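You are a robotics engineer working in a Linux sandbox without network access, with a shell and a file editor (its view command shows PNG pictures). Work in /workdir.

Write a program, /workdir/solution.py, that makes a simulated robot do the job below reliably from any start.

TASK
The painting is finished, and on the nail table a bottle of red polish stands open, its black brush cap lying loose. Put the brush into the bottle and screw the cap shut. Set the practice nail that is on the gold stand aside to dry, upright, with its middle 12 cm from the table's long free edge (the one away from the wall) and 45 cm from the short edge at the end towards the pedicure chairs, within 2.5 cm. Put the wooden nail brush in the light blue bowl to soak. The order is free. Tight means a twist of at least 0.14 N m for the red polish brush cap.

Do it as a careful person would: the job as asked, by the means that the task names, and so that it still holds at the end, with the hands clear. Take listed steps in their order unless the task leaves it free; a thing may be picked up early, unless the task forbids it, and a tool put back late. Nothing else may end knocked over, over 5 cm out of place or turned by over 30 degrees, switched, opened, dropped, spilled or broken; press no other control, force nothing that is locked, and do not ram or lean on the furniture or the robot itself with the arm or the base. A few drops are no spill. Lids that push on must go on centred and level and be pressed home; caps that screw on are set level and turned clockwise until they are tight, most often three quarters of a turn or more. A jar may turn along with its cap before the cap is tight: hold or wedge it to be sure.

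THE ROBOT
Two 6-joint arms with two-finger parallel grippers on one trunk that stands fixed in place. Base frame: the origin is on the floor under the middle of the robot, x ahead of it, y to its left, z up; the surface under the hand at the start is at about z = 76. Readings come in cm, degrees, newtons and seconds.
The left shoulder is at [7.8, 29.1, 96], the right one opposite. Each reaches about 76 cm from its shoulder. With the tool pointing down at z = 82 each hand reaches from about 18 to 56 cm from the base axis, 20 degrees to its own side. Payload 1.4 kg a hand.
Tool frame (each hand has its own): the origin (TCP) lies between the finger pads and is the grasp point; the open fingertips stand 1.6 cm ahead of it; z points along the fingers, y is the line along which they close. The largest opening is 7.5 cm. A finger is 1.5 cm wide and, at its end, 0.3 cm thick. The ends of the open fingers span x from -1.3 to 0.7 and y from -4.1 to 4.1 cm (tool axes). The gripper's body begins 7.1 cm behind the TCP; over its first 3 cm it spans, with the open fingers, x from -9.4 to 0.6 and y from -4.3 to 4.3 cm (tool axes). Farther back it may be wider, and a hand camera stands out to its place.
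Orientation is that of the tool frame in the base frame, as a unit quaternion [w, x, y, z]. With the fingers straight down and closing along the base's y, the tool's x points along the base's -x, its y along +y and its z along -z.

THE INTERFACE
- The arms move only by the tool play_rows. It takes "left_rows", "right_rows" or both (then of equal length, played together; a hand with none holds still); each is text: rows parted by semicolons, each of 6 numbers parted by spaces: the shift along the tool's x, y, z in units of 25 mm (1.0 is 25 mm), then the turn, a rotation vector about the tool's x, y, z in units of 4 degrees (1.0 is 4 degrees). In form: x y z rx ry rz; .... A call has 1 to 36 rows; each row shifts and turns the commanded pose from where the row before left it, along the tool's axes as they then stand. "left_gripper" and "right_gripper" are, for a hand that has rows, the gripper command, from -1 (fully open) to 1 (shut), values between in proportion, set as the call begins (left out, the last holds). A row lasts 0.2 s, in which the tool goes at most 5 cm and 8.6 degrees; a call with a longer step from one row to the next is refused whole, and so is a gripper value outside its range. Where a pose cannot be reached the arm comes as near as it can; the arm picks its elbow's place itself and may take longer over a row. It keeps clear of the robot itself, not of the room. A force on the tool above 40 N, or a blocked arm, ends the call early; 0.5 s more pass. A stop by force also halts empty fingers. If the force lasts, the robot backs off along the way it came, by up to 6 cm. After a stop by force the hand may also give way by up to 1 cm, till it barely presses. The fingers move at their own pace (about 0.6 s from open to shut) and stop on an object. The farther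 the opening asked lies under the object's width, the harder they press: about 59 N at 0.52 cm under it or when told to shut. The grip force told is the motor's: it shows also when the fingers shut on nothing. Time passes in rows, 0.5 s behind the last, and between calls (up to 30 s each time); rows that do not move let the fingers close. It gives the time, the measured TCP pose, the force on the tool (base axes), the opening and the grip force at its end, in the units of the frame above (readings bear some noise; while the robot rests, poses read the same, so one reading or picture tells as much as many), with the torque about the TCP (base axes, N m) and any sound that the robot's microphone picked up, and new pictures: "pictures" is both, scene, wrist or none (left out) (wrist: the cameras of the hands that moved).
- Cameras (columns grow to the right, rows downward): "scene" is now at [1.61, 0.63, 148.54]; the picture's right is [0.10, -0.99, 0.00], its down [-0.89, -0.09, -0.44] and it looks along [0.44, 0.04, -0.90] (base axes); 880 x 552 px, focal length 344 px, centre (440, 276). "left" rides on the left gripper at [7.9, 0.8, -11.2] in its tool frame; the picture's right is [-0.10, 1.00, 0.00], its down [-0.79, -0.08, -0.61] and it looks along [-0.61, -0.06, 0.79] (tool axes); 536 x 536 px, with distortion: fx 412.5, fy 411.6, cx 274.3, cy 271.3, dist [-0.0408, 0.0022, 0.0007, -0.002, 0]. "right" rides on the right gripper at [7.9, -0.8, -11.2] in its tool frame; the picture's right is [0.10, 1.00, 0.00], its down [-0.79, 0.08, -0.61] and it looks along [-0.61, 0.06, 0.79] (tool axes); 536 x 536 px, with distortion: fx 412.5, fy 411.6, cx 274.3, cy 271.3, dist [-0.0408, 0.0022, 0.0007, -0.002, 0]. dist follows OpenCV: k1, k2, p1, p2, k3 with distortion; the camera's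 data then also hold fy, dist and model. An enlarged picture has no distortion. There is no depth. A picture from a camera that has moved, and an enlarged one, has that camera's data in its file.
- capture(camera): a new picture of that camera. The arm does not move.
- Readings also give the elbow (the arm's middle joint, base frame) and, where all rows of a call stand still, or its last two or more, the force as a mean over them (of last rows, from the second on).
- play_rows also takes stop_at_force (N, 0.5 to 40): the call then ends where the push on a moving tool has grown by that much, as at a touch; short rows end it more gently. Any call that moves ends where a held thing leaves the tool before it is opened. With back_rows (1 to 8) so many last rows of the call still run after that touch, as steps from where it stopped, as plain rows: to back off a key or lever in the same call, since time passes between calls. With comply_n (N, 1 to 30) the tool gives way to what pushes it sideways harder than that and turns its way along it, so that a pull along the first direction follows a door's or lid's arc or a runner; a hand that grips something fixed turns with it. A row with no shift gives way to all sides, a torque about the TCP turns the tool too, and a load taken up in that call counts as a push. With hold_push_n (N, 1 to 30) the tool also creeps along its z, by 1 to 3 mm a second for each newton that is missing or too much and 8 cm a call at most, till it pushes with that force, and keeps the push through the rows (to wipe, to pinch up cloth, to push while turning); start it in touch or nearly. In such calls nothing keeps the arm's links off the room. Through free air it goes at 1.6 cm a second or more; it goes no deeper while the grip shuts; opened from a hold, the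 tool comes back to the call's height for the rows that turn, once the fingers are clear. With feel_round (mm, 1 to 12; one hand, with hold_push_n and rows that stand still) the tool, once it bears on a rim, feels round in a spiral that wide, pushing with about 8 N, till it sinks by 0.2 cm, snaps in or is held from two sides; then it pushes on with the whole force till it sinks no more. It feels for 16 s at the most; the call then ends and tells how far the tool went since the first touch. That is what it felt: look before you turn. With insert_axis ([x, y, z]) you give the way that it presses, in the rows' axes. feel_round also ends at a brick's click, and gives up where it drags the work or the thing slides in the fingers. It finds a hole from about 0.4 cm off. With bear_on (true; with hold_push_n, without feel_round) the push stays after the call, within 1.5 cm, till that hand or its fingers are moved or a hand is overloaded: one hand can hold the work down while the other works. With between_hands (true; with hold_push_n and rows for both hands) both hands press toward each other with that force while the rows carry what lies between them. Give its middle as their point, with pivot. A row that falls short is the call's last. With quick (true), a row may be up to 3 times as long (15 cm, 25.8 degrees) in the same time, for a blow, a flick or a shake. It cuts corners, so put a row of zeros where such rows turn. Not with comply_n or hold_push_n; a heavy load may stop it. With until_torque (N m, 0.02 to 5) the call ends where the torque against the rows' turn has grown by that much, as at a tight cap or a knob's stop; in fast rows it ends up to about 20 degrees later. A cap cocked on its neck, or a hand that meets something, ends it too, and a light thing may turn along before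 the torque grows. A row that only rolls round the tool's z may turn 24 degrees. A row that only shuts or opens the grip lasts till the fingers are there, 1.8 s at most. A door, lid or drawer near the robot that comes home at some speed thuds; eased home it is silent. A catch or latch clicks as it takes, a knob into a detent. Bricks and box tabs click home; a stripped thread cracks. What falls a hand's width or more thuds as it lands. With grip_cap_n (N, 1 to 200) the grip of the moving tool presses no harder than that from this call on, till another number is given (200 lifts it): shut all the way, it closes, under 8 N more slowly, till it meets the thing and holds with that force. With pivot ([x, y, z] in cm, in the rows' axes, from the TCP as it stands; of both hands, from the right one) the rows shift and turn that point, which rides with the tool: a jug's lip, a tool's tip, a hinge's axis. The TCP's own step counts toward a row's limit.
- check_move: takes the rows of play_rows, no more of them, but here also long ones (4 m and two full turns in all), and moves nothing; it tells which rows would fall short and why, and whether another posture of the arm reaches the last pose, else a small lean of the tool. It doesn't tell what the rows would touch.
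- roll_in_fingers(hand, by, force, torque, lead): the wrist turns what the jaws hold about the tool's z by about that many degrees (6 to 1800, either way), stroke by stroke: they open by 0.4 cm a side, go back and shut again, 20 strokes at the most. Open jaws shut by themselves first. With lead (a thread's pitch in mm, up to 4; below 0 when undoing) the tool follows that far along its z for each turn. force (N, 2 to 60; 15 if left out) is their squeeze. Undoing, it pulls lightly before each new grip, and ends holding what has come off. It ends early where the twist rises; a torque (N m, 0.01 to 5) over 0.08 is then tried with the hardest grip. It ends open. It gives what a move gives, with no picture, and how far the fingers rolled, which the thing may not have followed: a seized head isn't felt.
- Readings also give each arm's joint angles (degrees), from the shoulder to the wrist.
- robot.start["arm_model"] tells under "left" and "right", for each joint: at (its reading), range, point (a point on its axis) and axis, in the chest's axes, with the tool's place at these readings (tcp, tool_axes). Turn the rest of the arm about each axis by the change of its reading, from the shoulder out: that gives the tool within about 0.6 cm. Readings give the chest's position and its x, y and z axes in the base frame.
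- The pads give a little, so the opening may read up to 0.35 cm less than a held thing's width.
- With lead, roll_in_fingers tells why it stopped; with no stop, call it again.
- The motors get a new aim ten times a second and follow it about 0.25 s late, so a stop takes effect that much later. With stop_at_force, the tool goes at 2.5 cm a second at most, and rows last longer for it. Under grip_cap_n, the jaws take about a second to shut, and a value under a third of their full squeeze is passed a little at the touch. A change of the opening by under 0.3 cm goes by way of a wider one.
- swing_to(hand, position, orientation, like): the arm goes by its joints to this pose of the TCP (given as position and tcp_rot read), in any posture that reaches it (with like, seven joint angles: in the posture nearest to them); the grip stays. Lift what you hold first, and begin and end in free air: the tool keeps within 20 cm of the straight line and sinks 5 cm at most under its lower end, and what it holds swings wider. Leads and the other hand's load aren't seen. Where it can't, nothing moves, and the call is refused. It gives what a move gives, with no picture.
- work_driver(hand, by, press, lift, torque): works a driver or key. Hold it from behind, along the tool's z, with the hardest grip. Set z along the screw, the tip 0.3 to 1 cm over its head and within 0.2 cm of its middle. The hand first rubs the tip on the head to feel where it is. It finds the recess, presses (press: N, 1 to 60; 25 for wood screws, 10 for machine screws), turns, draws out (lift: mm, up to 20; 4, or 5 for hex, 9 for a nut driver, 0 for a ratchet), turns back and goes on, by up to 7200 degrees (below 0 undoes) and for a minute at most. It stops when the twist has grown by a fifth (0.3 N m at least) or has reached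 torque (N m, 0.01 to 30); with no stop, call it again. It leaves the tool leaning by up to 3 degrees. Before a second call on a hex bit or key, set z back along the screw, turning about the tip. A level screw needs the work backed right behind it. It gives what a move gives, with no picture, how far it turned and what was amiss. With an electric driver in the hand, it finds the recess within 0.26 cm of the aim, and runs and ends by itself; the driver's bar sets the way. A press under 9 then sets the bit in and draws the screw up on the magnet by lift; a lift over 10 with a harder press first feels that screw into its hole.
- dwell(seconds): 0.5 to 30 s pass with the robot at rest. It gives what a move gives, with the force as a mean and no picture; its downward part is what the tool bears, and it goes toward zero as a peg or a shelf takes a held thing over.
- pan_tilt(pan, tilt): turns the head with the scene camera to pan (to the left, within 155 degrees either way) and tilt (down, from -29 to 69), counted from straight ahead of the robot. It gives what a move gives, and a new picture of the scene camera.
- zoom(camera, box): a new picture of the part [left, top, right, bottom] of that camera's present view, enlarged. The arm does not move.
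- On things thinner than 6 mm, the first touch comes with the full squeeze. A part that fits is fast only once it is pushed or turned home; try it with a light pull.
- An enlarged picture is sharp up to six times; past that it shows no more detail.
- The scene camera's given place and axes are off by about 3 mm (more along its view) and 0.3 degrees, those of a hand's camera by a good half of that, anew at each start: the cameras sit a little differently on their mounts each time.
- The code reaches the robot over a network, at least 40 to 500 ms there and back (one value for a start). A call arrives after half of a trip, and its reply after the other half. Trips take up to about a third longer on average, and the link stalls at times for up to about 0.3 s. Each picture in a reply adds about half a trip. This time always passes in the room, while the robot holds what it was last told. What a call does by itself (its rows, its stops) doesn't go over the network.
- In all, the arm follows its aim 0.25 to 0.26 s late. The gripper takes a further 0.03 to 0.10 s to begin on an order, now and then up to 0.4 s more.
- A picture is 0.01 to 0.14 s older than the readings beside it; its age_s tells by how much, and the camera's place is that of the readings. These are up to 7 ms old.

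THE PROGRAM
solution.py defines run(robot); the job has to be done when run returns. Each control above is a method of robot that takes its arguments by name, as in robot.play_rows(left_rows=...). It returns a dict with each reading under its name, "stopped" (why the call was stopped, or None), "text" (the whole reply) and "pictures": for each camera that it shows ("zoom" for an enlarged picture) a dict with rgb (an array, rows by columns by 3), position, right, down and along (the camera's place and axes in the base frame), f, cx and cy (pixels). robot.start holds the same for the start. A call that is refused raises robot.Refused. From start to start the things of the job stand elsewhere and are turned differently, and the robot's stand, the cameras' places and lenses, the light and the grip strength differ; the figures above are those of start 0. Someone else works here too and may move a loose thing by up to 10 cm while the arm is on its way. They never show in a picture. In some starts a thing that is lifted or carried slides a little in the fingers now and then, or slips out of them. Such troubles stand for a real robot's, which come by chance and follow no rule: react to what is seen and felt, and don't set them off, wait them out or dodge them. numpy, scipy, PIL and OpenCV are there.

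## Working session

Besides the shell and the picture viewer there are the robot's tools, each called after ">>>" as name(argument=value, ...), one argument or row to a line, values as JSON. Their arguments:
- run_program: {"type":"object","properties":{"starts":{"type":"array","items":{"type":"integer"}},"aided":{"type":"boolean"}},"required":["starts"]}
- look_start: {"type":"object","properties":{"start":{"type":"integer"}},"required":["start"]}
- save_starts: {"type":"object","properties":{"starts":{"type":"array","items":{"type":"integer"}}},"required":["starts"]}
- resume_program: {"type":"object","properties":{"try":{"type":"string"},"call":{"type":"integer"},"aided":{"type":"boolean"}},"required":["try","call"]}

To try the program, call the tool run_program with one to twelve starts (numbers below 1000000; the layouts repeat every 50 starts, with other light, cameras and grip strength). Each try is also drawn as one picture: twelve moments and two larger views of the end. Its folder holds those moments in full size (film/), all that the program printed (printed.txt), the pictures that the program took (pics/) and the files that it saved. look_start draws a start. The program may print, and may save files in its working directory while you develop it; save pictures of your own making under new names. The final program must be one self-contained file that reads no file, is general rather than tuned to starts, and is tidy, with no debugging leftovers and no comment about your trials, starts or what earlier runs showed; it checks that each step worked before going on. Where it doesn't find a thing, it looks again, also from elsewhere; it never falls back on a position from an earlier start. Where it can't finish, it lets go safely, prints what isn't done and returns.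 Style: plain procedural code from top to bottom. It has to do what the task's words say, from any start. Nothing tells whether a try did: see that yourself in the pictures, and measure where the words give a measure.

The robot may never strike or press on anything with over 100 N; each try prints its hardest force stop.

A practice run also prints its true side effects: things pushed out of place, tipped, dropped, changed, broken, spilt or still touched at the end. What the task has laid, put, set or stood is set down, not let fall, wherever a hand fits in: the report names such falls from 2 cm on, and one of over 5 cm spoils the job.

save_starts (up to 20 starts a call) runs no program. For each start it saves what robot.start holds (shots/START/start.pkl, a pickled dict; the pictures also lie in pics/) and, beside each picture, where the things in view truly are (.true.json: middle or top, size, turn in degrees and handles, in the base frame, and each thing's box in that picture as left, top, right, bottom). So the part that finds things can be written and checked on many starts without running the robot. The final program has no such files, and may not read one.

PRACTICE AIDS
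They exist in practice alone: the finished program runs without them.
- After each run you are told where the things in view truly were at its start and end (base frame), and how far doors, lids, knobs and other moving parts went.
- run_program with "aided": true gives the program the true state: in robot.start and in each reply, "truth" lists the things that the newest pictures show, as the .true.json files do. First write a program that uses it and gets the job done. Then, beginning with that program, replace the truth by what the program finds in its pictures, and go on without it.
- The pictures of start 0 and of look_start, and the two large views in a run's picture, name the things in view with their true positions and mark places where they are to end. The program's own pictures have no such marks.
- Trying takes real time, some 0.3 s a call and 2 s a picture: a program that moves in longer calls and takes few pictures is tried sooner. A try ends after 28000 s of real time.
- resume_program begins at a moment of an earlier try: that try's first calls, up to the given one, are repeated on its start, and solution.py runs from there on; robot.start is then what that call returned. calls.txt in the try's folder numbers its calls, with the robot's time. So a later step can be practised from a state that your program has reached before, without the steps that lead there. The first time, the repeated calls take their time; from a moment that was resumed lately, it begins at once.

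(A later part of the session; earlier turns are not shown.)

```bash
cd /workdir && cat src/a_head.py src/b_hand.py src/z_run.py
```

```text
"""Screw the red polish shut, put the nail brush to soak and set the practice nail aside to dry.

The work goes in stages. Before each one the things are found anew in the pictures, which also shows
whether the last stage worked. The arms' readings are only roughly true, so each hand is steered by
comparing the spots of polish that its camera sees on the table with those that the scene camera sees.
"""
import itertools

import cv2
import numpy as np
from scipy import ndimage
from scipy.optimize import least_squares
from scipy.spatial.transform import Rotation

# Lengths are in cm and angles in degrees, in the base frame unless said otherwise.
TABLE_Z, TOP_THICKNESS = 76.0, 2.5
UP = np.array([0.0, 0.0, 1.0])
SIDE = {"left": 1, "right": -1}
OTHER = {"left": "right", "right": "left"}

JOINT_LOW = np.array([-148.0, -88, 2, -88, 2, -118])
JOINT_HIGH = np.array([173.0, 118, 175, 88, 178, 118])
JOINT_STICK = np.array([0.13, 0.55, 0.45, 0.28, 0.28, 0.25])  # how far friction holds a joint back
UPPER_ARM, FOREARM, FOREARM_BEND, WRIST, HAND, CRANK = 26.4, 25.22, 13.76, 7.4, 16.64, 4.41


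# ---------------------------------------------------------------- geometry

def unit(v):
    return v / np.linalg.norm(v, axis=-1, keepdims=True)


def turn(vector):
    """Rotation matrix of a rotation vector."""
    return Rotation.from_rotvec(np.radians(vector)).as_matrix()


def turn_between(first, second):
    """Rotation vector, in the first pose's axes, that leads to the second pose."""
    return np.degrees(Rotation.from_matrix(first[:3, :3].T @ second[:3, :3]).as_rotvec())


def heading(angle):
    a = np.radians(angle)
    return np.stack([np.cos(a), np.sin(a), np.zeros_like(a)], -1)


def bearing(v):
    return np.degrees(np.arctan2(v[..., 1], v[..., 0]))


def wrap(angle):
    return (angle + 180) % 360 - 180


def pose_at(position, axes):
    """Poses are 4 by 4 matrices; most of what follows takes whole stacks of them."""
    pose = np.zeros(np.broadcast_shapes(np.shape(position)[:-1], np.shape(axes)[:-2]) + (4, 4))
    pose[..., :3, :3], pose[..., :3, 3], pose[..., 3, 3] = axes, position, 1
    return pose


def origin(pose):
    return pose[..., :3, 3]


def shifted(pose, shift):
    return pose_at(origin(pose) + shift, pose[..., :3, :3])


def raised(pose, height):
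    return shifted(pose, np.multiply.outer(height, UP))


def spun(pose, angles):
    """The pose turned about the vertical through its origin."""
    return pose_at(origin(pose), turn(np.multiply.outer(angles, UP)) @ pose[..., :3, :3])


def nudged(pose, error):
    """The pose shifted by an error's first three numbers and turned by its last three."""
    return pose_at(origin(pose) + error[..., :3], turn(error[..., 3:]) @ pose[..., :3, :3])


def placed(points, pose):
    return points @ np.swapaxes(pose[..., :3, :3], -1, -2) + origin(pose)[..., None, :]


def distance(first, second):
    """Distance along the table."""
    return np.linalg.norm(first[..., :2] - second[..., :2], axis=-1)


# ---------------------------------------------------------------- the arms' build

def tool_axes(yaw, lean, roll=0.0):
    """Fingers down with the camera behind, then leant to point towards yaw and rolled sideways."""
    yaw, lean, roll = np.broadcast_arrays(yaw, lean, roll)
    angles = np.stack([yaw, roll, 180 - lean], -1).astype(float)
    return Rotation.from_euler("ZXY", angles, degrees=True).as_matrix()


def shoulder(hand):
    return np.array([6.0, 30.0 * SIDE[hand], 96.0])


def forward(hand, joints):
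    """The tool's pose, and a point and the axis of each joint, as the motors read them."""
    side, q = SIDE[hand], np.radians(joints).T[..., None]
    out, across = heading(-side * joints[..., 0]), heading(90 - side * joints[..., 0])
    pitches = [q[1], q[1] + q[2] - np.radians(FOREARM_BEND), q[1:4].sum(0), q[1:4].sum(0) + np.pi / 2]
    upper, fore, link, back = [np.sin(a) * out + np.cos(a) * UP for a in pitches]
    links = np.stack([0 * out, 2 * out, UPPER_ARM * upper, FOREARM * fore, WRIST * link, 0 * out], -2)
    points = shoulder(hand) + np.cumsum(links, -2)
    z = np.sin(q[4]) * link - side * np.cos(q[4]) * across
    x = np.cos(q[5]) * back - side * np.sin(q[5]) * np.cross(z, back)
    hinges = np.stack([0 * out - side * UP, across, across, across, -side * back, -side * z], -2)
    return pose_at(points[..., 5, :] + HAND * z + CRANK * x, np.stack([x, np.cross(z, x), z], -1)), points, hinges


def inverse(hand, pose):
    """Joint angles for a pose of the tool, and how many degrees the tightest joint has to spare."""
    side, x, z = SIDE[hand], pose[..., :3, 0], pose[..., :3, 2]
    wrist = origin(pose) - HAND * z - CRANK * x - shoulder(hand)
    azimuth = bearing(wrist)
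    out = heading(azimuth)
    pitch = np.arctan2((z * out).sum(-1), z[..., 2]) % (2 * np.pi)
    sway = np.arcsin(np.clip((z * heading(azimuth + 90)).sum(-1), -1, 1))
    ahead = np.hypot(wrist[..., 0], wrist[..., 1]) - 2 - WRIST * np.sin(pitch)
    above = wrist[..., 2] - WRIST * np.cos(pitch)
    a, b = UPPER_ARM, FOREARM
    slack = a + b - np.hypot(ahead, above)
    span = a + b - np.maximum(slack, 0.2)
    lift = np.arctan2(ahead, above) - np.arccos(np.clip((a * a + span ** 2 - b * b) / (2 * a * span), -1, 1))
    elbow = np.arccos(np.clip((span ** 2 - a * a - b * b) / (2 * a * b), -1, 1)) + np.radians(FOREARM_BEND)
    back = np.cos(pitch)[..., None] * out - np.sin(pitch)[..., None] * UP
    spin = np.arctan2((np.cross(back, x) * z).sum(-1), (back * x).sum(-1))
    joints = np.degrees(np.stack([-side * np.radians(azimuth), lift, elbow, pitch - lift - elbow,
                                  np.pi / 2 + side * sway, -side * spin], -1))
    return joints, np.minimum(np.minimum(joints - JOINT_LOW, JOINT_HIGH - joints).min(-1), 5 * slack - 3)


# ---------------------------------------------------------------- pictures

def camera_axes(picture):
    return np.stack([picture["right"], picture["down"], picture["along"]], 1)


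def project(picture, points):
    local = (np.asarray(points, float) - picture["position"]) @ camera_axes(picture)
    depth = np.maximum(local[..., 2], 1e-3)
    x, y = np.clip(local[..., 0] / depth, -9, 9), np.clip(local[..., 1] / depth, -9, 9)
    if "dist" in picture:
        k1, k2, p1, p2 = picture["dist"][:4]
        r = np.minimum(x * x + y * y, 2)
        gain = 1 + k1 * r + k2 * r * r
        x, y = (x * gain + 2 * p1 * x * y + p2 * (r + 2 * x * x),
                y * gain + 2 * p2 * x * y + p1 * (r + 2 * y * y))
    return np.stack([picture["cx"] + picture["f"] * x, picture["cy"] + picture.get("fy", picture["f"]) * y], -1)


def sight_lines(picture, pixels):
    lens = np.array([[picture["f"], 0, picture["cx"]], [0, picture.get("fy", picture["f"]), picture["cy"]], [0, 0, 1]])
    flat = cv2.undistortPoints(np.asarray(pixels, float).reshape(-1, 1, 2), lens,
                               np.asarray(picture.get("dist", np.zeros(5)), float)).reshape(-1, 2)
    return unit(np.c_[flat, np.ones(len(flat))] @ camera_axes(picture).T)


def on_table(picture, pixels, height=0.0):
    """Where the pixels' sight lines meet the level at this height over the table."""
    lines = sight_lines(picture, pixels)
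    reach = (picture["position"][2] - TABLE_Z - height) / np.maximum(-lines[:, 2], 0.05)
    return picture["position"] + lines * reach[:, None]


def in_frame(picture, pixels, border=1):
    rows, columns = picture["rgb"].shape[:2]
    return ((pixels > border) & (pixels < np.array([columns, rows]) - 1 - border)).all(-1)


def grid_points(corner, shape, scale):
    rows, columns = np.indices(shape) / scale
    return np.stack([corner[0] + rows, corner[1] + columns, np.full(shape, TABLE_Z)], -1)


def top_view(picture, corner, shape, scale):
    """The picture laid onto the table's level (rows along x, columns along y), and where it covers it."""
    pixels = project(picture, grid_points(corner, shape, scale)).astype(np.float32)
    seen = in_frame(picture, pixels)
    return cv2.remap(picture["rgb"], pixels, None, cv2.INTER_LINEAR) * seen[..., None], seen


def find_spots(picture, farthest):
    """Spots of polish on the table: x, y, size and two colour ratios of each."""
    rows, columns = picture["rgb"].shape[:2]
    lines = sight_lines(picture, [[u, v] for u in np.linspace(0, columns, 5) for v in np.linspace(0, rows, 5)])
    reach = np.minimum((picture["position"][2] - TABLE_Z) / np.maximum(-lines[:, 2], 0.3), farthest)
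    cover = (picture["position"] + lines * reach[:, None])[:, :2]
    corner, scale, half = cover.min(0), 10, 11
    view, _ = top_view(picture, corner, tuple((np.ptp(cover, axis=0) * scale).astype(int) + 1), scale)
    ground = cv2.medianBlur(view, 27).astype(np.float32) + 2
    ratio = (cv2.GaussianBlur(view.astype(np.float32), (0, 0), 0.8) + 2) / ground
    count, labels, stats, middles = cv2.connectedComponentsWithStats((ratio[..., 1] < 0.88).astype(np.uint8))
    offsets = np.mgrid[-half:half + 1, -half:half + 1] / scale
    radii = np.hypot(*offsets)
    spots = []
    for label in range(1, count):
        radius = np.sqrt(stats[label, 4] / np.pi) / scale
        column, row = np.round(middles[label]).astype(int)
        window = np.s_[max(row - half, 0):row + half + 1, max(column - half, 0):column + half + 1]
        own = labels[window] == label
        if not 0.13 < radius < 0.7 or own.shape != radii.shape or own.sum() < 5 or ground[row, column, 1] < 50:
            continue
        dark = 1 - ratio[window][..., 1]
        rim = ratio[window][(radii > radius + 0.2) & (radii < radius + 0.45)]
        weight = np.maximum(dark - 0.3 * dark[own].max(), 1e-6) * own
        weight /= weight.sum()
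        colour = 1 - (ratio[window] * weight[..., None]).sum((0, 1))
        narrow, wide = np.linalg.eigvalsh(np.cov(offsets[:, own], aweights=weight[own]))
        if dark[own].max() > 0.18 and wide < 3 * narrow and colour[1] - colour[0] > 0.06 \
                and np.percentile(abs(rim - 1), 95) < 0.12:
            place = corner + np.array([row, column]) / scale + (offsets * weight).sum((1, 2))
            size = np.sqrt(max(dark[radii < radius + 0.2].sum(), 1)) / scale
            spots.append([*place, size, colour[0] / colour[1], colour[2] / colour[1]])
    return np.array(spots).reshape(-1, 5)


def enlarge(world, camera, picture, point, times):
    """An enlarged picture round a point; the picture tells how that camera stands now."""
    size = np.array(picture["rgb"].shape[1::-1], float)
    half = size / times / 2
    middle = np.clip(project(picture, point), half, size - half)
    box = [int(round(v)) for v in np.r_[middle - half, middle + half]]
    return world["robot"].zoom(camera=camera, box=box)["pictures"]["zoom"]


# ---------------------------------------------------------------- where the hands truly are

def read_joints(world, hand):
    return np.delete(np.array(world["reply"][hand + "_joint angles"], float), 2)


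def read_pose(world, hand):
    w, x, y, z = world["reply"][hand + "_tcp_rot"]
    return pose_at(world["reply"][hand + "_position"], Rotation.from_quat([x, y, z, w]).as_matrix())


def opening(world, hand):
    return world["reply"][hand + "_grip_width"]


def error_basis(hand, joints):
    """Shift and turn of the tool for a typical amount of each fault that an arm may have.

    The first six faults stand for whatever holds only near the present posture."""
    pose, points, hinges = forward(hand, joints)
    tcp, z = origin(pose)[..., None, :], pose[..., :3, 2]
    point, hinge = np.moveaxis(points, -2, 0), np.moveaxis(hinges, -2, 0)
    base = np.broadcast_to(np.eye(3), pose[..., :3, :3].shape)

    def about(axes, pivots):
        return np.concatenate([np.radians(np.cross(axes, tcp - pivots)), axes], -1)

    def mount(axes, pivot, shift, twist):
        slides = np.concatenate([axes, 0 * axes], -1)
        return np.concatenate([shift * slides, twist * about(axes, pivot[..., None, :])], -2)

    weights = [(1, 15, (point[1] + point[2]) / 2), (2, 10, (point[2] + point[3]) / 2), (2, 5, point[3]),
               (3, 4.5, point[4]), (4, 7, point[4] + 7 * z)]
    torque = sum(newtons / 100 * (np.arange(6) <= link) * (np.cross(UP, at[..., None, :] - points) * hinges).sum(-1)
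                 for link, newtons, at in weights)
    by_joint = about(hinges, points)
    return np.swapaxes(np.concatenate([
        mount(base, origin(pose), 0.1, 0.15),
        by_joint * 0.7,
        (by_joint * (torque * [0, 0.1, 0.1, 0.5, 0.5, 0])[..., None])[..., 1:5, :],
        (by_joint * 0.15 * np.tanh(torque / 0.05)[..., None])[..., 3:5, :],
        mount(np.stack([hinge[4], np.cross(z, hinge[4]), z], -2), point[4] + HAND * z, 0.4, 3.0),
        mount(np.stack([hinge[4], hinge[3], np.cross(hinge[4], hinge[3])], -2), point[4], 0.8, 2.0),
        mount(np.swapaxes(pose[..., :3, :3], -1, -2), origin(pose), 0.2, 0.3),
        mount(base, np.array([45, 0, TABLE_Z]), 0.5, 0.3)], -2), -1, -2)


def pose_error(world, hand, joints):
    return error_basis(hand, joints) @ world[hand]["faults"]


def true_pose(world, hand):
    return nudged(read_pose(world, hand), pose_error(world, hand, read_joints(world, hand)))


def joints_for(world, hand, pose):
    """The joint readings at which the tool truly has this pose, and what the joints have to spare."""
    joints, spare = inverse(hand, pose)
    for _ in range(2):
        joints, spare = inverse(hand, nudged(pose, -pose_error(world, hand, joints)))
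    return joints, spare


def displaced(picture, read, error):
    """A hand camera's picture, taken at this read pose, with its place corrected by the tool's error."""
    camera = nudged(read, error) @ np.linalg.inv(read) @ pose_at(picture["position"], camera_axes(picture))
    return {**picture, **dict(zip(("right", "down", "along", "position"), camera[:3].T))}


def match_spots(spots, slopes, spread, known):
    """The likeliest pairing of spots in a picture with the known ones, and its log-likelihood."""
    unlike = (np.log(spots[:, None, 2] / known[None, :, 2]) / 0.2) ** 2 \
        + (((spots[:, None, 3:] - known[None, :, 3:]) / 0.15) ** 2).sum(-1)

    def rate(shift, doubt):
        blur = slopes @ doubt @ slopes.transpose(0, 2, 1) + np.eye(2) * 0.12 ** 2
        gap = known[None, :, :2] - (spots[:, :2] + slopes @ shift)[:, None]
        far = np.einsum("nmi,nij,nmj->nm", gap, np.linalg.inv(blur), gap)
        return 4.4 - 0.5 * (far + unlike + np.log(np.linalg.det(blur))[:, None]), blur, gap

    first = rate(np.zeros(6), spread)[0]
    best = (0.0, [], np.zeros(6))
    for seed in np.argsort(-first.ravel())[:20]:
        shift, doubt, pairs, total = np.zeros(6), spread, [], 0.0
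        while True:
            gain, blur, gap = rate(shift, doubt)
            for i, j in pairs:
                gain[i], gain[:, j] = -1, -1
            i, j = np.unravel_index(gain.argmax() if pairs else seed, gain.shape)
            if gain[i, j] < (0 if pairs else -12):
                break
            blend = doubt @ slopes[i].T @ np.linalg.inv(blur[i])
            shift, doubt = shift + blend @ gap[i, j], doubt - blend @ slopes[i] @ doubt
            pairs, total = pairs + [(i, j)], total + gain[i, j]
        if total > best[0]:
            best = (total, pairs, shift)
    return best


def hand_look(world, hand):
    """Take a picture with a hand's camera and learn the arm's faults from the spots in it."""
    arm = world[hand]
    picture = world["robot"].capture(camera=hand)["pictures"][hand]
    read = read_pose(world, hand)
    basis = error_basis(hand, read_joints(world, hand))
    error, spread = basis @ arm["faults"], basis @ arm["doubt"] @ basis.T
    guess = displaced(picture, read, error)
    spots = find_spots(guess, 55)
    if len(spots) < 2 or len(world["spots"]) < 2:
        return guess
    pixels = project(guess, np.c_[spots[:, :2], np.full(len(spots), TABLE_Z)])

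    def places(shift):
        return on_table(displaced(picture, read, error + shift), pixels)[:, :2]

    slopes = np.stack([(places(0.1 * step) - spots[:, :2]) / 0.1 for step in np.eye(6)], -1)
    likelihood, pairs, shift = match_spots(spots, slopes, 2 * spread, world["spots"])
    if likelihood < 8:
        return guess
    seen, known = np.array(pairs).T
    stiffness = np.linalg.inv(spread)
    root = np.linalg.cholesky(stiffness).T
    fit = least_squares(lambda s: np.r_[(places(s)[seen] - world["spots"][known, :2]).ravel() / 0.04, root @ s],
                        shift, loss="soft_l1", f_scale=2)
    blend = arm["doubt"] @ basis.T @ stiffness
    left = np.linalg.inv(fit.jac[:-6].T @ fit.jac[:-6] + stiffness)
    arm["faults"] = arm["faults"] + blend @ fit.x
    arm["doubt"] = arm["doubt"] - blend @ (spread - left) @ blend.T
    note("look", hand, len(spots), len(pairs), likelihood, fit.x, error + fit.x)  # DEBUG
    return displaced(picture, read, error + fit.x)


# ---------------------------------------------------------------- moving

def take_reply(world, hand, reply):
    """Keep a reply's readings; what was learnt for the last posture fades as the arm leaves it."""
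    arm, before = world[hand], read_joints(world, hand)
    world["reply"] = reply
    kept = np.ones(len(arm["faults"]))
    kept[:6] = 0.95 * np.exp(-abs(read_joints(world, hand) - before).max() / 40)
    arm["faults"] = kept * arm["faults"]
    arm["doubt"] = arm["doubt"] * np.outer(kept, kept) + np.diag(1 - kept ** 2)


def play(world, hand, aims, **options):
    """Send the motors through these joint angles."""
    arm = world[hand]
    aims = np.vstack([arm["aim"], aims])
    poses = forward(hand, aims)[0]
    rows = []
    for start, end in zip(poses, poses[1:]):
        shift, twist = origin(end) - origin(start), turn_between(start, end)
        parts = int(max(np.linalg.norm(shift) / 4.8, np.linalg.norm(twist) / 8.3)) + 1
        for part in range(parts):
            row = np.r_[shift @ start[:3, :3] @ turn(twist * part / parts) / 2.5, twist / 4] / parts
            rows.append(" ".join("%.5f" % value for value in row))
    for first in range(0, len(rows), 36):
        reply = world["robot"].play_rows(**{hand + "_rows": ";".join(rows[first:first + 36])}, **options)
        take_reply(world, hand, reply)
        if reply["stopped"] or "out of reach" in reply["text"]:
            note("STOP", hand, reply["stopped"], [l for l in reply["text"].split("\n") if "reach" in l], read_joints(world, hand))  # DEBUG
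            arm.update(aim=read_joints(world, hand), drag=np.zeros(6), stopped=True)
            reason = (reply["stopped"] or "out of reach").split(";")[0]
            raise RuntimeError("the %s arm stopped short (%s)" % (hand, reason))
    arm["aim"] = aims[-1]


def restate_aim(world, hand):
    """A stop leaves the motors' aim unsure; in free air, give it anew as a whole pose."""
    pose = forward(hand, world[hand]["aim"])[0]
    world[hand]["stopped"] = False
    rotation = np.roll(Rotation.from_matrix(pose[:3, :3]).as_quat(), 1)
    reply = world["robot"].swing_to(hand=hand, position=origin(pose).tolist(), orientation=rotation.tolist())
    take_reply(world, hand, reply)


def drive(world, hand, path, touching=False):
    """Lead the joints along a path of readings, aiming ahead by what friction and weight hold them back.

    Both are learnt from where the joints come to rest, unless the tool may be touching something."""
    arm, joints = world[hand], read_joints(world, hand)
    aims = []
    for goal in np.clip(path, JOINT_LOW + 1, JOINT_HIGH - 1):
        arm["drag"] = np.clip(arm["drag"] + (goal - joints) / 0.1, -1, 1)
        aims.append(np.clip(goal + arm["sag"] + arm["stick"] * arm["drag"], JOINT_LOW + 0.3, JOINT_HIGH - 0.3))
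        joints = goal
    play(world, hand, aims)
    short = joints - read_joints(world, hand)
    note("   drive", hand, arm["drag"], short, arm["sag"], arm["stick"], level=3)  # DEBUG
    trace(world, hand, touching, path)  # DEBUG
    if not touching:
        short = np.clip(short, -0.7, 0.7)
        arm["sag"] = np.clip(arm["sag"] + 0.6 * short, -3, 3)
        arm["stick"] = np.clip(arm["stick"] + 0.3 * short * arm["drag"], 0.2 * JOINT_STICK, 2 * JOINT_STICK)


def line(start, end, step):
    """Poses along the straight way between two poses, step cm or twice as many degrees apart."""
    shift, twist = origin(end) - origin(start), turn_between(start, end)
    count = int(max(np.linalg.norm(shift), np.linalg.norm(twist) / 2) / step) + 1
    shares = np.arange(1, count + 1)[:, None] / count
    return pose_at(origin(start) + shares * shift, start[:3, :3] @ turn(shares * twist))


def move(world, hand, pose, step=1.5, touching=False):
    """Go straight to a pose; gives by how much the tool ends off it."""
    drive(world, hand, joints_for(world, hand, line(true_pose(world, hand), pose, step))[0], touching)
    note("  move", hand, origin(pose), origin(true_pose(world, hand)) - origin(pose), level=2)  # DEBUG
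    return origin(true_pose(world, hand)) - origin(pose)


def settle(world, hand, pose, within=0.15):
    """Go to a pose in free air, and correct the tool until it truly stands there."""
    for _ in range(4):
        miss = np.linalg.norm(move(world, hand, pose))
        if miss < within:
            return
    if miss > 1:
        raise RuntimeError("the %s hand does not get to its place" % hand)


def set_fingers(world, hand, width, force=200):
    command = float(np.clip(1 - 2 * width / 7.5, -1, 1))
    play(world, hand, [world[hand]["aim"]] * 4, grip_cap_n=force, **{hand + "_gripper": command})
    return opening(world, hand)


# ---------------------------------------------------------------- the whole job

MOST_STAGES, MOST_SETBACKS = 45, 9  # in all, and in one job
JOBS = {
    "screwing the red polish shut": (polish_shut, shut_polish),
    "putting the nail brush in the bowl": (brush_soaks, soak_brush),
    "setting the practice nail aside": (nail_dries, dry_nail),
}


def new_world(robot):
    world = {"robot": robot, "reply": robot.start, "spots": np.zeros((0, 5)), "tints": {}, "table": None,
             "things": {}, "last seen": {}, "clutter": np.zeros(MAP_SHAPE), "eased": set(), "doubted": [],
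             "holder": None, "seated": False, "turned": 0, "tight": False, "home": None}
    for hand in SIDE:
        joints = read_joints(world, hand)
        count = error_basis(hand, joints).shape[1]
        world[hand] = {"aim": joints, "drag": np.zeros(6), "sag": np.zeros(6), "stick": JOINT_STICK,
                       "faults": np.zeros(count), "doubt": np.eye(count), "load": None, "stopped": False,
                       "mishaps": []}
    return world


def run(robot):
    world = new_world(robot)
    setbacks = dict.fromkeys([*JOBS, "looking round"], 0)
    undone = list(JOBS)
    for stage in itertools.count():
        job = "looking round"
        if setbacks[job] > MOST_SETBACKS:
            break
        try:
            let_go(world)
            if world["table"] is None:
                find_table(world)
            survey(world)
            for hand in SIDE:
                if not world[hand]["faults"].any():
                    look_from_hand(world, hand)
            save_world(world)  # DEBUG
            undone = [name for name, (done, _) in JOBS.items() if not done(world)]
            job = min(undone, key=lambda name: setbacks[name] // 2, default=None)
            if job is None or setbacks[job] > MOST_SETBACKS or stage >= MOST_STAGES:
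                break
            JOBS[job][1](world)
        except (RuntimeError, ValueError, robot.Refused) as setback:
            note("SETBACK", world["reply"]["time_s"], setback)  # DEBUG
            print("Setback in %s: %s." % (job, setback))
            setbacks[job] += 1
            for hand in SIDE:
                world[hand]["mishaps"].append(true_pose(world, hand))
    note("END", truth_of(world, "scene", "bottle", "cap"))  # DEBUG
    print("Not done: %s." % "; ".join(undone) if undone else "All three jobs are done.")
```

```bash
cd /workdir && cat src/e_plan.py src/f_survey.py
```

```text
# ---------------------------------------------------------------- choosing grasps and ways

TURNS = np.arange(0.0, 360, 15)
# How each thing is taken: the point that the fingers aim at, their opening, the bounds of its width,
# the squeeze in newtons, and in how many of the turns it is the same to them.
HOLDS = {
    "cap": dict(point=[0, 0, 1.1], opening=3.8, widths=(1.6, 2.5), squeeze=50, alike=1),
    "stand": dict(point=[0, 0, 1.0], opening=5.2, widths=(3.1, 4.1), squeeze=20, alike=len(TURNS)),
    "brush": dict(point=[0, 0, 2.3], opening=7.0, widths=(2.8, 5.2), squeeze=25, alike=2),
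    "bowl": dict(point=[0, 6.5, 5.4], opening=3.8, widths=(0.15, 2.2), squeeze=10, alike=len(TURNS)),
    **dict.fromkeys(BOTTLES, dict(point=[0, 0, 2.0], opening=4.9, widths=(2.9, 3.8), squeeze=45, alike=len(TURNS))),
}
# Yaws, rolls and distances from the middle, where the fingers have a choice of them.
SKEWS = {"cap": ([0, 180, -22, 22, 158, 202], [0, -12, 12], [0]),
         "brush": ([0, -15, 15, -30, 30], [0, -12, 12, -24, 24], [0, 2.5, 4.2]),
         "bowl": ([0, 180], [0], [0])}
EASE = 3.7  # what is in the way is slid aside by no more than this
LEAVING = 5.4  # the fingers open no wider than this to let go
TOUCH = 0.2  # how far the tool is sent beyond what it is to touch
CAP_LEAN = -33  # with this lean the cap can be brought upright without the camera meeting the table


def grasps_of(name):
    """Poses of the tool in a thing's own frame, and the yaw, lean, roll and distance from the middle of each."""
    hold, rest = HOLDS[name], resting_pose(name, 0, 0)
    leans = [CAP_LEAN] * (name == "cap") + [-15, 0, 15, 28, 38, 45, 51]
    yaws, rolls, offsets = SKEWS.get(name, [[0]] * 3)
    kinds = np.array(list(itertools.product(yaws, leans, rolls, offsets)), float)
    poses = pose_at(placed(hold["point"] - kinds[:, 3:] * [1, 0, 0], rest), tool_axes(*kinds.T[:3]))
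    points = hand_points("left", hold["opening"])
    sunk = np.maximum(TABLE_Z - placed(points, poses)[..., 2].min(1), 0)
    poses = shifted(poses, (sunk / poses[:, 2, 2])[:, None] * poses[:, :3, 2])
    if name == "brush":  # a skewed hand has to come down with a finger on either side of it
        x, y, z = np.moveaxis(placed(points, poses), -1, 0)
        beside = (abs(x) < 5) & (z < TABLE_Z + 3.4)
        across = np.sign(points[:, 1])
        left, right = [np.where(beside & (across == side), side * y, 4).min(1) for side in (1, -1)]
        fits = left + right > 4.7
        poses, kinds = shifted(poses, np.outer(right - left, [0, 0.5, 0]))[fits], kinds[fits]
    return np.linalg.inv(rest) @ poses, kinds


def pose_costs(world, hand, poses, width, space):
    """How awkward each pose of the tool is: by the joints' play, the room round it and any setback there."""
    flat = poses.reshape(-1, 4, 4)
    costs = np.full(len(flat), np.inf)
    hopeful = np.flatnonzero(inverse(hand, flat)[1] > -8)
    points = hand_points(hand, width)
    for first in range(0, len(hopeful), 1000):
        some = hopeful[first:first + 1000]
        spare = joints_for(world, hand, flat[some])[1]
        clear = clearance(space, hand_cloud(hand, flat[some], points))
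        costs[some] = np.where((spare > 3) & (clear > 0.4), 25 / spare.clip(3, 30) + 3 / clear.clip(0.4, 4), np.inf)
    for mishap in world[hand]["mishaps"]:
        alike = abs(flat - mishap)[:, :3, :3].max((1, 2)) < 0.15
        costs += 3 * (alike & (distance(origin(flat), origin(mishap)) < 2.5))
    return costs.reshape(poses.shape[:-2])


def drying_place(world):
    return world["table"]["corner"] + world["table"]["axes"] @ [12, 45]


def free_spots(world, space, start, end, room=7.5, most=20):
    """Bare places on the table with room round them, those with the least detour first."""
    ground = grid_points(MAP_CORNER, MAP_SHAPE, 1 / CELL)
    clear = np.min([space[0], CELL * ndimage.distance_transform_edt(world["bare"]) + 1,
                    table_margin(world, ground) - 1.5, distance(ground, drying_place(world))], 0)
    step = int(room / 0.75)
    spots = ground[::step, ::step][clear[::step, ::step] > room]
    detours = distance(spots, start) + distance(spots, end)
    order = np.argsort(detours)[:most]
    return spots[order], detours[order]


def grip_costs(world, name, place, space):
    """How awkward a thing at this place is to grip: by hand, turn of the thing that changes nothing, and grasp."""
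    hold = HOLDS[name]
    sources = spun(resting_pose(name, *place), TURNS[::len(TURNS) // hold["alike"]])
    poses = sources[:, None] @ grasps_of(name)[0]
    return sources, np.array([pose_costs(world, hand, poses, hold["opening"], space) for hand in SIDE])


def plan_room(world, name):
    """If a bottle or the bowl hems a thing in: that neighbour, and hand, source, grasp and step to ease it aside."""
    things, place = world["things"], world["things"][name]
    neighbours = [other for other in sorted(things.keys() & (BOTTLES | {"bowl"}) - world["eased"] - {name})
                  if distance(things[other], place) < 14]
    best, plan = min(grip_costs(world, name, place, free_space(world, name))[1].min(), 60) - 6, None
    if best < 4 or grip_costs(world, name, place, free_space(world, name, *neighbours))[1].min() > best:
        return None
    for other in neighbours:
        start = things[other]
        sources, take = grip_costs(world, other, start, free_space(world, other))
        space = free_space(world, other, "brush" if other == "bowl" and brush_soaks(world) else None)
        for step in EASE * heading(TURNS[::2]):
            skins = placed(skin_points(other), shifted(sources[0], np.outer([0, 0.5, 1], step)))
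            before, midway, after = clearance(space, skins)
            if after < 1 or midway < min(before, 1) or table_margin(world, start + step) < 5:
                continue
            way = np.max([take, *[grip_costs(world, other, start + part * step, space)[1] for part in (0.5, 1)]], 0)
            eased = {**world, "things": {**things, other: start + step}}
            closeness = distance(start, place) / distance(start + step, place)  # counts if this alone frees no grasp
            cost = way.min() + min(grip_costs(eased, name, place, free_space(eased, name))[1].min(), 60 * closeness)
            if cost < best:
                side, source, grasp = np.unravel_index(way.argmin(), way.shape)
                best, plan = cost, (other, list(SIDE)[side], sources[source], grasps_of(other)[0][grasp], step)
                note(" room", other, step, way.min(), cost)  # DEBUG
    return plan


def plan_carry(world, name, targets, into=None):
    """The hand, its pose at the grasp, where the thing is to go, and whether that is one of the targets.

    Otherwise it is a stop from which the other hand or another grasp gets it there more easily."""
    grasps, kinds = grasps_of(name)
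    hold, space = HOLDS[name], free_space(world, name)
    width = min(hold["opening"], LEAVING)

    def costs(poses, chosen, room=space):
        """By hand, pose of the thing and grasp."""
        table = np.full((2, *poses.shape[:-2], len(grasps)), np.inf)
        for row, hand, some in zip(table, SIDE, np.broadcast_to(chosen, (2, len(grasps)))):
            row[..., some] = pose_costs(world, hand, poses[..., None, :, :] @ grasps[some], width, room)
        return table

    dislike = (wrap(2 * kinds[:, 0]) / 30) ** 2 + ((kinds[:, 1:] / [50, 10, 2]) ** 2).sum(1)
    turns = TURNS.reshape(hold["alike"], -1).T
    sources, take = grip_costs(world, name, world["things"][name], space)
    take = take + dislike
    taken = np.isfinite(take.min(1)) & (take.min(1).argsort(1).argsort(1) < 12)
    last = (kinds == [180, CAP_LEAN, 0, 0]).all(1) if name == "cap" else (taken | (dislike < 1)) & (kinds[:, 3] == 0)
    put = costs(targets, last, free_space(world, name, into))
    if np.isinf(put.min()):
        raise RuntimeError("neither hand can bring the %s to its place" % name)
    direct = take.min(1) + put.min(1)
    spots, detours = free_spots(world, space, origin(sources[0]), origin(targets[0]))
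    if direct.min() > 9 and len(spots):
        stops = np.array([spun(resting_pose(name, *spot[:2]), alike) for spot in spots for alike in turns])
        rest = costs(stops, taken | last)
        onward = (rest.min(2) + dislike + put.min(1)[:, None]).min((0, 2)).clip(0, 50)
        total = take.min(1)[:, None] + rest.min(2) + (onward + 0.03 * detours.repeat(len(turns)))[:, None]
        note("plan", name, direct.min(), total.min(), take.min((1, 2)), put.min((1, 2)))  # DEBUG
        if total.min() < direct.min():
            side, stop, grasp = np.unravel_index(total.argmin(), total.shape)
            source, target = sources[take[side, :, grasp].argmin()], stops[stop, rest[side, stop, :, grasp].argmin()]
            note(" relay", list(SIDE)[side], kinds[grasp], origin(target), onward[stop])  # DEBUG
            return list(SIDE)[side], source, grasps[grasp], target, False
    if np.isinf(direct.min()):
        raise RuntimeError("neither hand can get at the " + name)
    side, grasp = np.unravel_index(direct.argmin(), direct.shape)
    source, target = sources[take[side, :, grasp].argmin()], targets[put[side, :, grasp].argmin()]
    note(" direct", name, list(SIDE)[side], kinds[grasp], direct.min())  # DEBUG
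    return list(SIDE)[side], source, grasps[grasp], target, True


def lifted_way(hand, way, points, space, tops, floor):
    """The way raised until the points clear everything and keep above floor, and what it costs.

    Tops tells how high the things reach with each further quarter of a cm as a margin."""
    cloud = hand_cloud(hand, way, points)
    under, cells = cloud[..., 2].min(1), cell_of(cloud)
    lift = np.maximum(TABLE_Z + floor - under, 0)
    gone = np.r_[0, np.cumsum(distance(cloud[1:], cloud[:-1]).max(1))]
    first, last = clearance(space, (cloud + lift[:, None, None] * UP)[[0, -1]])
    margin = np.minimum(first + 0.12 * gone, last + 0.12 * (gone[-1] - gone)) - 0.3
    top = tops[np.clip(4 * margin, 0, len(tops) - 1).astype(int)[:, None], cells[..., 0], cells[..., 1]]
    height = ndimage.maximum_filter1d(under + np.maximum(lift, (top - cloud[..., 2]).max(1)), 3)
    height = np.minimum(np.maximum.accumulate(height), np.maximum.accumulate(height[::-1])[::-1])
    return raised(way, height - under), height.max() + height.mean() + 0.08 * gone[-1]


def travel(world, hand, goal, floor):
    """Rise, and cross to above the goal, with the hand and its load at least floor over the table.

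    A load stays over the table, and is taken round what stands between rather than high over it."""
    start, load = true_pose(world, hand), world[hand]["load"]
    joints = np.linspace(read_joints(world, hand), joints_for(world, hand, goal)[0], 33)
    direct = nudged(forward(hand, joints)[0], pose_error(world, hand, joints))
    direct[:, 2, 3] = np.linspace(start[2, 3], goal[2, 3], 33)
    points, swerves = hand_points(hand, opening(world, hand)), np.zeros((1, 3))
    if load:
        points = np.vstack([points, placed(skin_points(load["name"]), load["pose"])])
        if distance(origin(start), origin(goal)) > 6:
            swerves = np.vstack([swerves, 6 * heading(TURNS[::4]), 13 * heading(TURNS[1::3])])
    space = free_space(world)
    tops = TABLE_Z + CELL * np.array([(space < margin / 4).sum(0) for margin in range(8)])
    early = np.interp(np.arange(33), [0, 8, 24], [0, 1, 0])[:, None]
    ways = []
    for first, second in itertools.product(swerves, swerves):
        bent = shifted(direct, early * first + early[::-1] * second)
        way, cost = lifted_way(hand, bent, points, space, tops, floor)
        if load:
            cost += 5 * (max(4 - inverse(hand, way)[1].min(), 0) + max(5 - table_margin(world, origin(way)).min(), 0))
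        ways.append((cost, way))
    way = min(ways, key=lambda found: found[0])[1]
    note("  travel", hand, floor, placed(points, way)[..., 2].min(1).max() - TABLE_Z, level=1 if len(ways) > 1 else 2)  # DEBUG
    joints = joints_for(world, hand, way)[0]
    lengths = np.linalg.norm(np.diff(origin(way), axis=0), axis=1)
    rows = np.maximum(lengths / (2 if load else 3.5), abs(np.diff(joints, axis=0)).max(1) / 7)
    clock = np.r_[0, np.cumsum(rows + 1e-6)]
    ticks = np.linspace(0, clock[-1], int(clock[-1]) + 2)
    rise = joints_for(world, hand, line(start, way[0], 1.5 if load else 2.5))[0]
    drive(world, hand, np.vstack([rise, np.transpose([np.interp(ticks, clock, angles) for angles in joints.T])]))
    if world[hand]["stopped"]:
        restate_aim(world, hand)


# ---------------------------------------------------------------- looking round

HIGH = 12.0  # an empty hand crosses the table at this height
FOUND = 0.5  # the least fit at which a thing counts as seen
HAND_EYE = np.array([[7.9, 0, -11.2]])  # about where a hand's camera sits in the tool frame


def arm_solids(world):
    """Boxes round the upper arms and forearms."""
    cube = box_points(*[(-4.5, 4.5)] * 3, 9)
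    points = [forward(hand, read_joints(world, hand))[1] for hand in SIDE]
    return [np.vstack([arm[link] + cube, arm[link + 1] + cube]) for arm in points for link in (1, 2)]


def hold_out(world, hand, azimuth, reach, height, lean=5, yaw=0):
    """Bring the hand to a place in free air, told from its shoulder."""
    pose = pose_at(shoulder(hand) * [1, 1, 0] + reach * heading(azimuth) + (TABLE_Z + height) * UP,
                   tool_axes(azimuth + yaw, lean))
    if np.linalg.norm(origin(pose) - origin(true_pose(world, hand))) > 4:
        travel(world, hand, pose, HIGH + 2)


def park(world):
    """Turn both arms out to the sides, along the table's edge."""
    facing = 0 if world["table"] is None else bearing(world["table"]["axes"][:, 0])
    for hand, side in SIDE.items():
        hold_out(world, hand, np.clip(facing + 90 * side, -135, 135), 29, 26, 20)


def turn_head(world, pan):
    reply = world["robot"].pan_tilt(pan=float(pan), tilt=55)
    return tinted(world, "scene", reply["pictures"]["scene"])


def scene_look(world):
    return tinted(world, "scene", world["robot"].capture(camera="scene")["pictures"]["scene"])


def work_area(world):
    """Points of the table within about an arm's length."""
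    ground = grid_points(MAP_CORNER, MAP_SHAPE, 1 / CELL)[::4, ::4]
    near = np.minimum(*[distance(ground, shoulder(hand)) for hand in SIDE]) < 76
    return ground[near & (np.hypot(ground[..., 0], ground[..., 1]) < 82) & (table_margin(world, ground) > 0)]


def find_table(world):
    """Measure the table, and leave the head turned to where the work is."""
    facing = 0.0
    for _ in range(2):
        park(world)
        world["table"] = fit_table([turn_head(world, facing + pan) for pan in (0, -45, 45)])
        if world["table"] is None:
            raise RuntimeError("the table is not seen")
        facing = bearing(world["table"]["axes"][:, 0])
        if abs(facing) < 15:
            break
    turn_head(world, bearing(work_area(world).mean(0)))


def scene_tiles(world, view):
    """Enlarged pictures that together cover the work area."""
    size = np.array(view["rgb"].shape[1::-1])
    tile = size * min(view["f"] / 1100, 1)
    area = work_area(world)
    pixels = project(view, area[abs((area - area.mean(0))[:, :2] @ world["table"]["axes"][:, 1]) < 50])
    low, high = pixels.min(0).clip(0, size - tile), (pixels.max(0) - tile).clip(0, size - tile)
    lefts, tops = [np.linspace(a, b, int(np.ceil(abs(b - a) / (0.85 * c))) + 1) for a, b, c in zip(low, high, tile)]
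    for left in lefts:
        for top in tops:
            box = [int(left), int(top), int(left + tile[0]), int(top + tile[1])]
            yield tinted(world, "scene", world["robot"].zoom(camera="scene", box=box)["pictures"]["zoom"])


def note_things(world, pictures, view=None):
    """Add what these pictures show of the things not yet found; the scene view serves for a closer look."""
    things = world["things"]
    for name in PARTS:
        if name in things or (name == "capped bottle" and (not world["seated"] or {"bottle", "cap"} <= things.keys())) \
                or (name in ("bottle", "cap") and "capped bottle" in things):
            continue
        place, fits = find_thing(world, pictures, name)
        if max(fits) > FOUND / 2 and view is not None and name in ("bottle", "capped bottle", "cap"):
            close = enlarge(world, "scene", view, [*place[:2], TABLE_Z + 3], 6)
            place, fits = fit_resting(tinted(world, "scene", close), name, place)
        if min(fits) > FOUND:
            things[name] = place
        world.setdefault("fits", {})[name] = np.array(fits)  # DEBUG
    if "capped bottle" in things:
        things.pop("bottle", None)
        things.pop("cap", None)


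def look_over(world):
    """Search the work area with the scene camera for things, and for spots to steer the hands by."""
    view = scene_look(world)
    tiles = list(scene_tiles(world, view))
    for spot in np.vstack([find_spots(tile, 130) for tile in tiles]):
        if not (distance(world["spots"], spot) < 0.4).any():
            world["spots"] = np.vstack([world["spots"], spot])
    note_things(world, tiles, view)
    return view


def look_from_hand(world, hand):
    """Pictures of the work area from several poses of a hand, which also teach the arm's faults."""
    side = SIDE[hand]
    middle = bearing(work_area(world).mean(0) - shoulder(hand))
    pictures = []
    for swing, reach, lean, yaw in ((15, 28, 5, 0), (0, 34, -10, -70), (-10, 44, 30, 0), (15, 38, 0, 60)):
        hold_out(world, hand, middle + side * swing, reach, 17, lean, side * yaw)
        pictures.append(tinted(world, hand, hand_look(world, hand)))
    park(world)
    return pictures


def missing(world):
    found = world["things"].keys()
    return {"stand", "brush", "bowl", *([] if "capped bottle" in found else ["bottle", "cap"])} - found


def search_round(world, middle, radius):
    """Look with the hands' cameras at all of the table round a place, or until a missing thing shows."""
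    space, wanted = free_space(world), missing(world)
    points = grid_points(middle[:2] - radius, (11, 11), 5 / radius).reshape(-1, 3)
    points = points[distance(points, middle) < radius]
    axes = tool_axes(TURNS[::2].repeat(3), 0, [0, -25, 25] * 12)
    poses = pose_at(points[::3, None] + (HIGH + 6) * UP, axes).reshape(-1, 4, 4)
    costs = np.array([pose_costs(world, hand, poses, opening(world, hand), space) for hand in SIDE])
    eyes = placed(HAND_EYE, poses)
    lines = (points - eyes) @ poses[:, :3, :3]
    shown = (abs(lines[..., :2] / lines[..., 2:] + [0.33, 0]) < [0.13, 0.35]).all(-1)  # ahead of the fingertips
    shown &= clearance(space, np.linspace(points, eyes, 25, axis=-2)) > 0.5
    worth = (1 + 20 * (distance(points, middle) < 0.5)) * (table_margin(world, points) > 1)
    while wanted and missing(world) == wanted:
        gains = shown @ worth - costs / 4
        side, best = np.unravel_index(gains.argmax(), gains.shape)
        if gains.max() < 0:
            return
        hand = list(SIDE)[side]
        travel(world, hand, poses[best], HIGH + 2)
        note(" search", hand, origin(poses[best]), bearing(-poses[best, :3, 0]), gains.max(), (worth > 0).sum())  # DEBUG
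        note_things(world, [tinted(world, hand, hand_look(world, hand))])
        park(world)
        worth = worth * ~shown[best]


def draw_map(world, views):
    world["clutter"] = clutter_heights(world, views)
    ground = grid_points(MAP_CORNER, MAP_SHAPE, 1 / CELL)
    bare = np.any([sample(paint(view, "table"), project(view, ground)) > 0 for view in views], 0)
    world["bare"] = ndimage.binary_closing(ndimage.binary_opening(bare), iterations=6)


def survey(world):
    """Find the things anew, with the arms to the sides and then ahead.

    For what is still missing, the hands look round where it last was, behind the bowl, and all over."""
    park(world)
    things = world["things"] = {}
    views = [look_over(world)]
    if missing(world):
        for hand in SIDE:
            hold_out(world, hand, 0, 44, 30, 30)
        views.append(look_over(world))
        park(world)
    for name, place in world["last seen"].items():
        if name in missing(world):
            search_round(world, place, 12)
    if missing(world) and "bowl" in things:
        search_round(world, things["bowl"] + 9 * heading(bearing(things["bowl"])), 6)
    for hand in SIDE:
        if missing(world):
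            note_things(world, look_from_hand(world, hand))
    world["last seen"].update(things)
    draw_map(world, views)
    note("survey", *[x for n, p in world["things"].items() for x in ("|", n, p[:2].round(1), world["fits"][n]) if n not in world.get("was", {}) or distance(p, world["was"][n]) > 0.4], "missing", [n for n in world.get("was", {}) if n not in world["things"]]); world["was"] = dict(world["things"])  # DEBUG


def check_places(world, picture):
    """Object if the picture shows bare table where a thing should stand, unless that has proved a false alarm."""
    bare = (paint(picture, "table") > 0) & ~silhouette(picture, arm_solids(world))
    for name, place in world["things"].items():
        points = placed(PARTS[name][0][1], resting_pose(name, *place))
        depth = (points.mean(0) - picture["position"]) @ picture["along"]
        patch = cv2.distanceTransform((bare & silhouette(picture, [points])).astype(np.uint8), cv2.DIST_L2, 3).max()
        note("   bare", name, patch * depth / picture["f"], level=1 if patch * depth / picture["f"] > 0.35 else 3)  # DEBUG
        if patch * depth / picture["f"] > 0.65 and all(distance(place, old) > 0.6 for old in world["doubted"]):
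            world["doubted"].append(place)
            raise RuntimeError("the %s is no longer where it was" % name)


def watch(world, hand):
    """Check the scene, and give the picture of the hand's camera."""
    check_places(world, scene_look(world))
    return tinted(world, hand, hand_look(world, hand))


def find_again(world, picture, name):
    """How far a hand's picture shows a thing from where it is thought to be."""
    place, fits = fit_resting(picture, name, world["things"][name])
    shift = (place - world["things"][name]) * [1, 1, 0]
    note("  again", name, place - world["things"][name], np.array(fits))  # DEBUG
    if min(fits) < FOUND / 2 or np.linalg.norm(shift) > 1.5:
        raise RuntimeError("the %s is not where it was seen" % name)
    return shift
```

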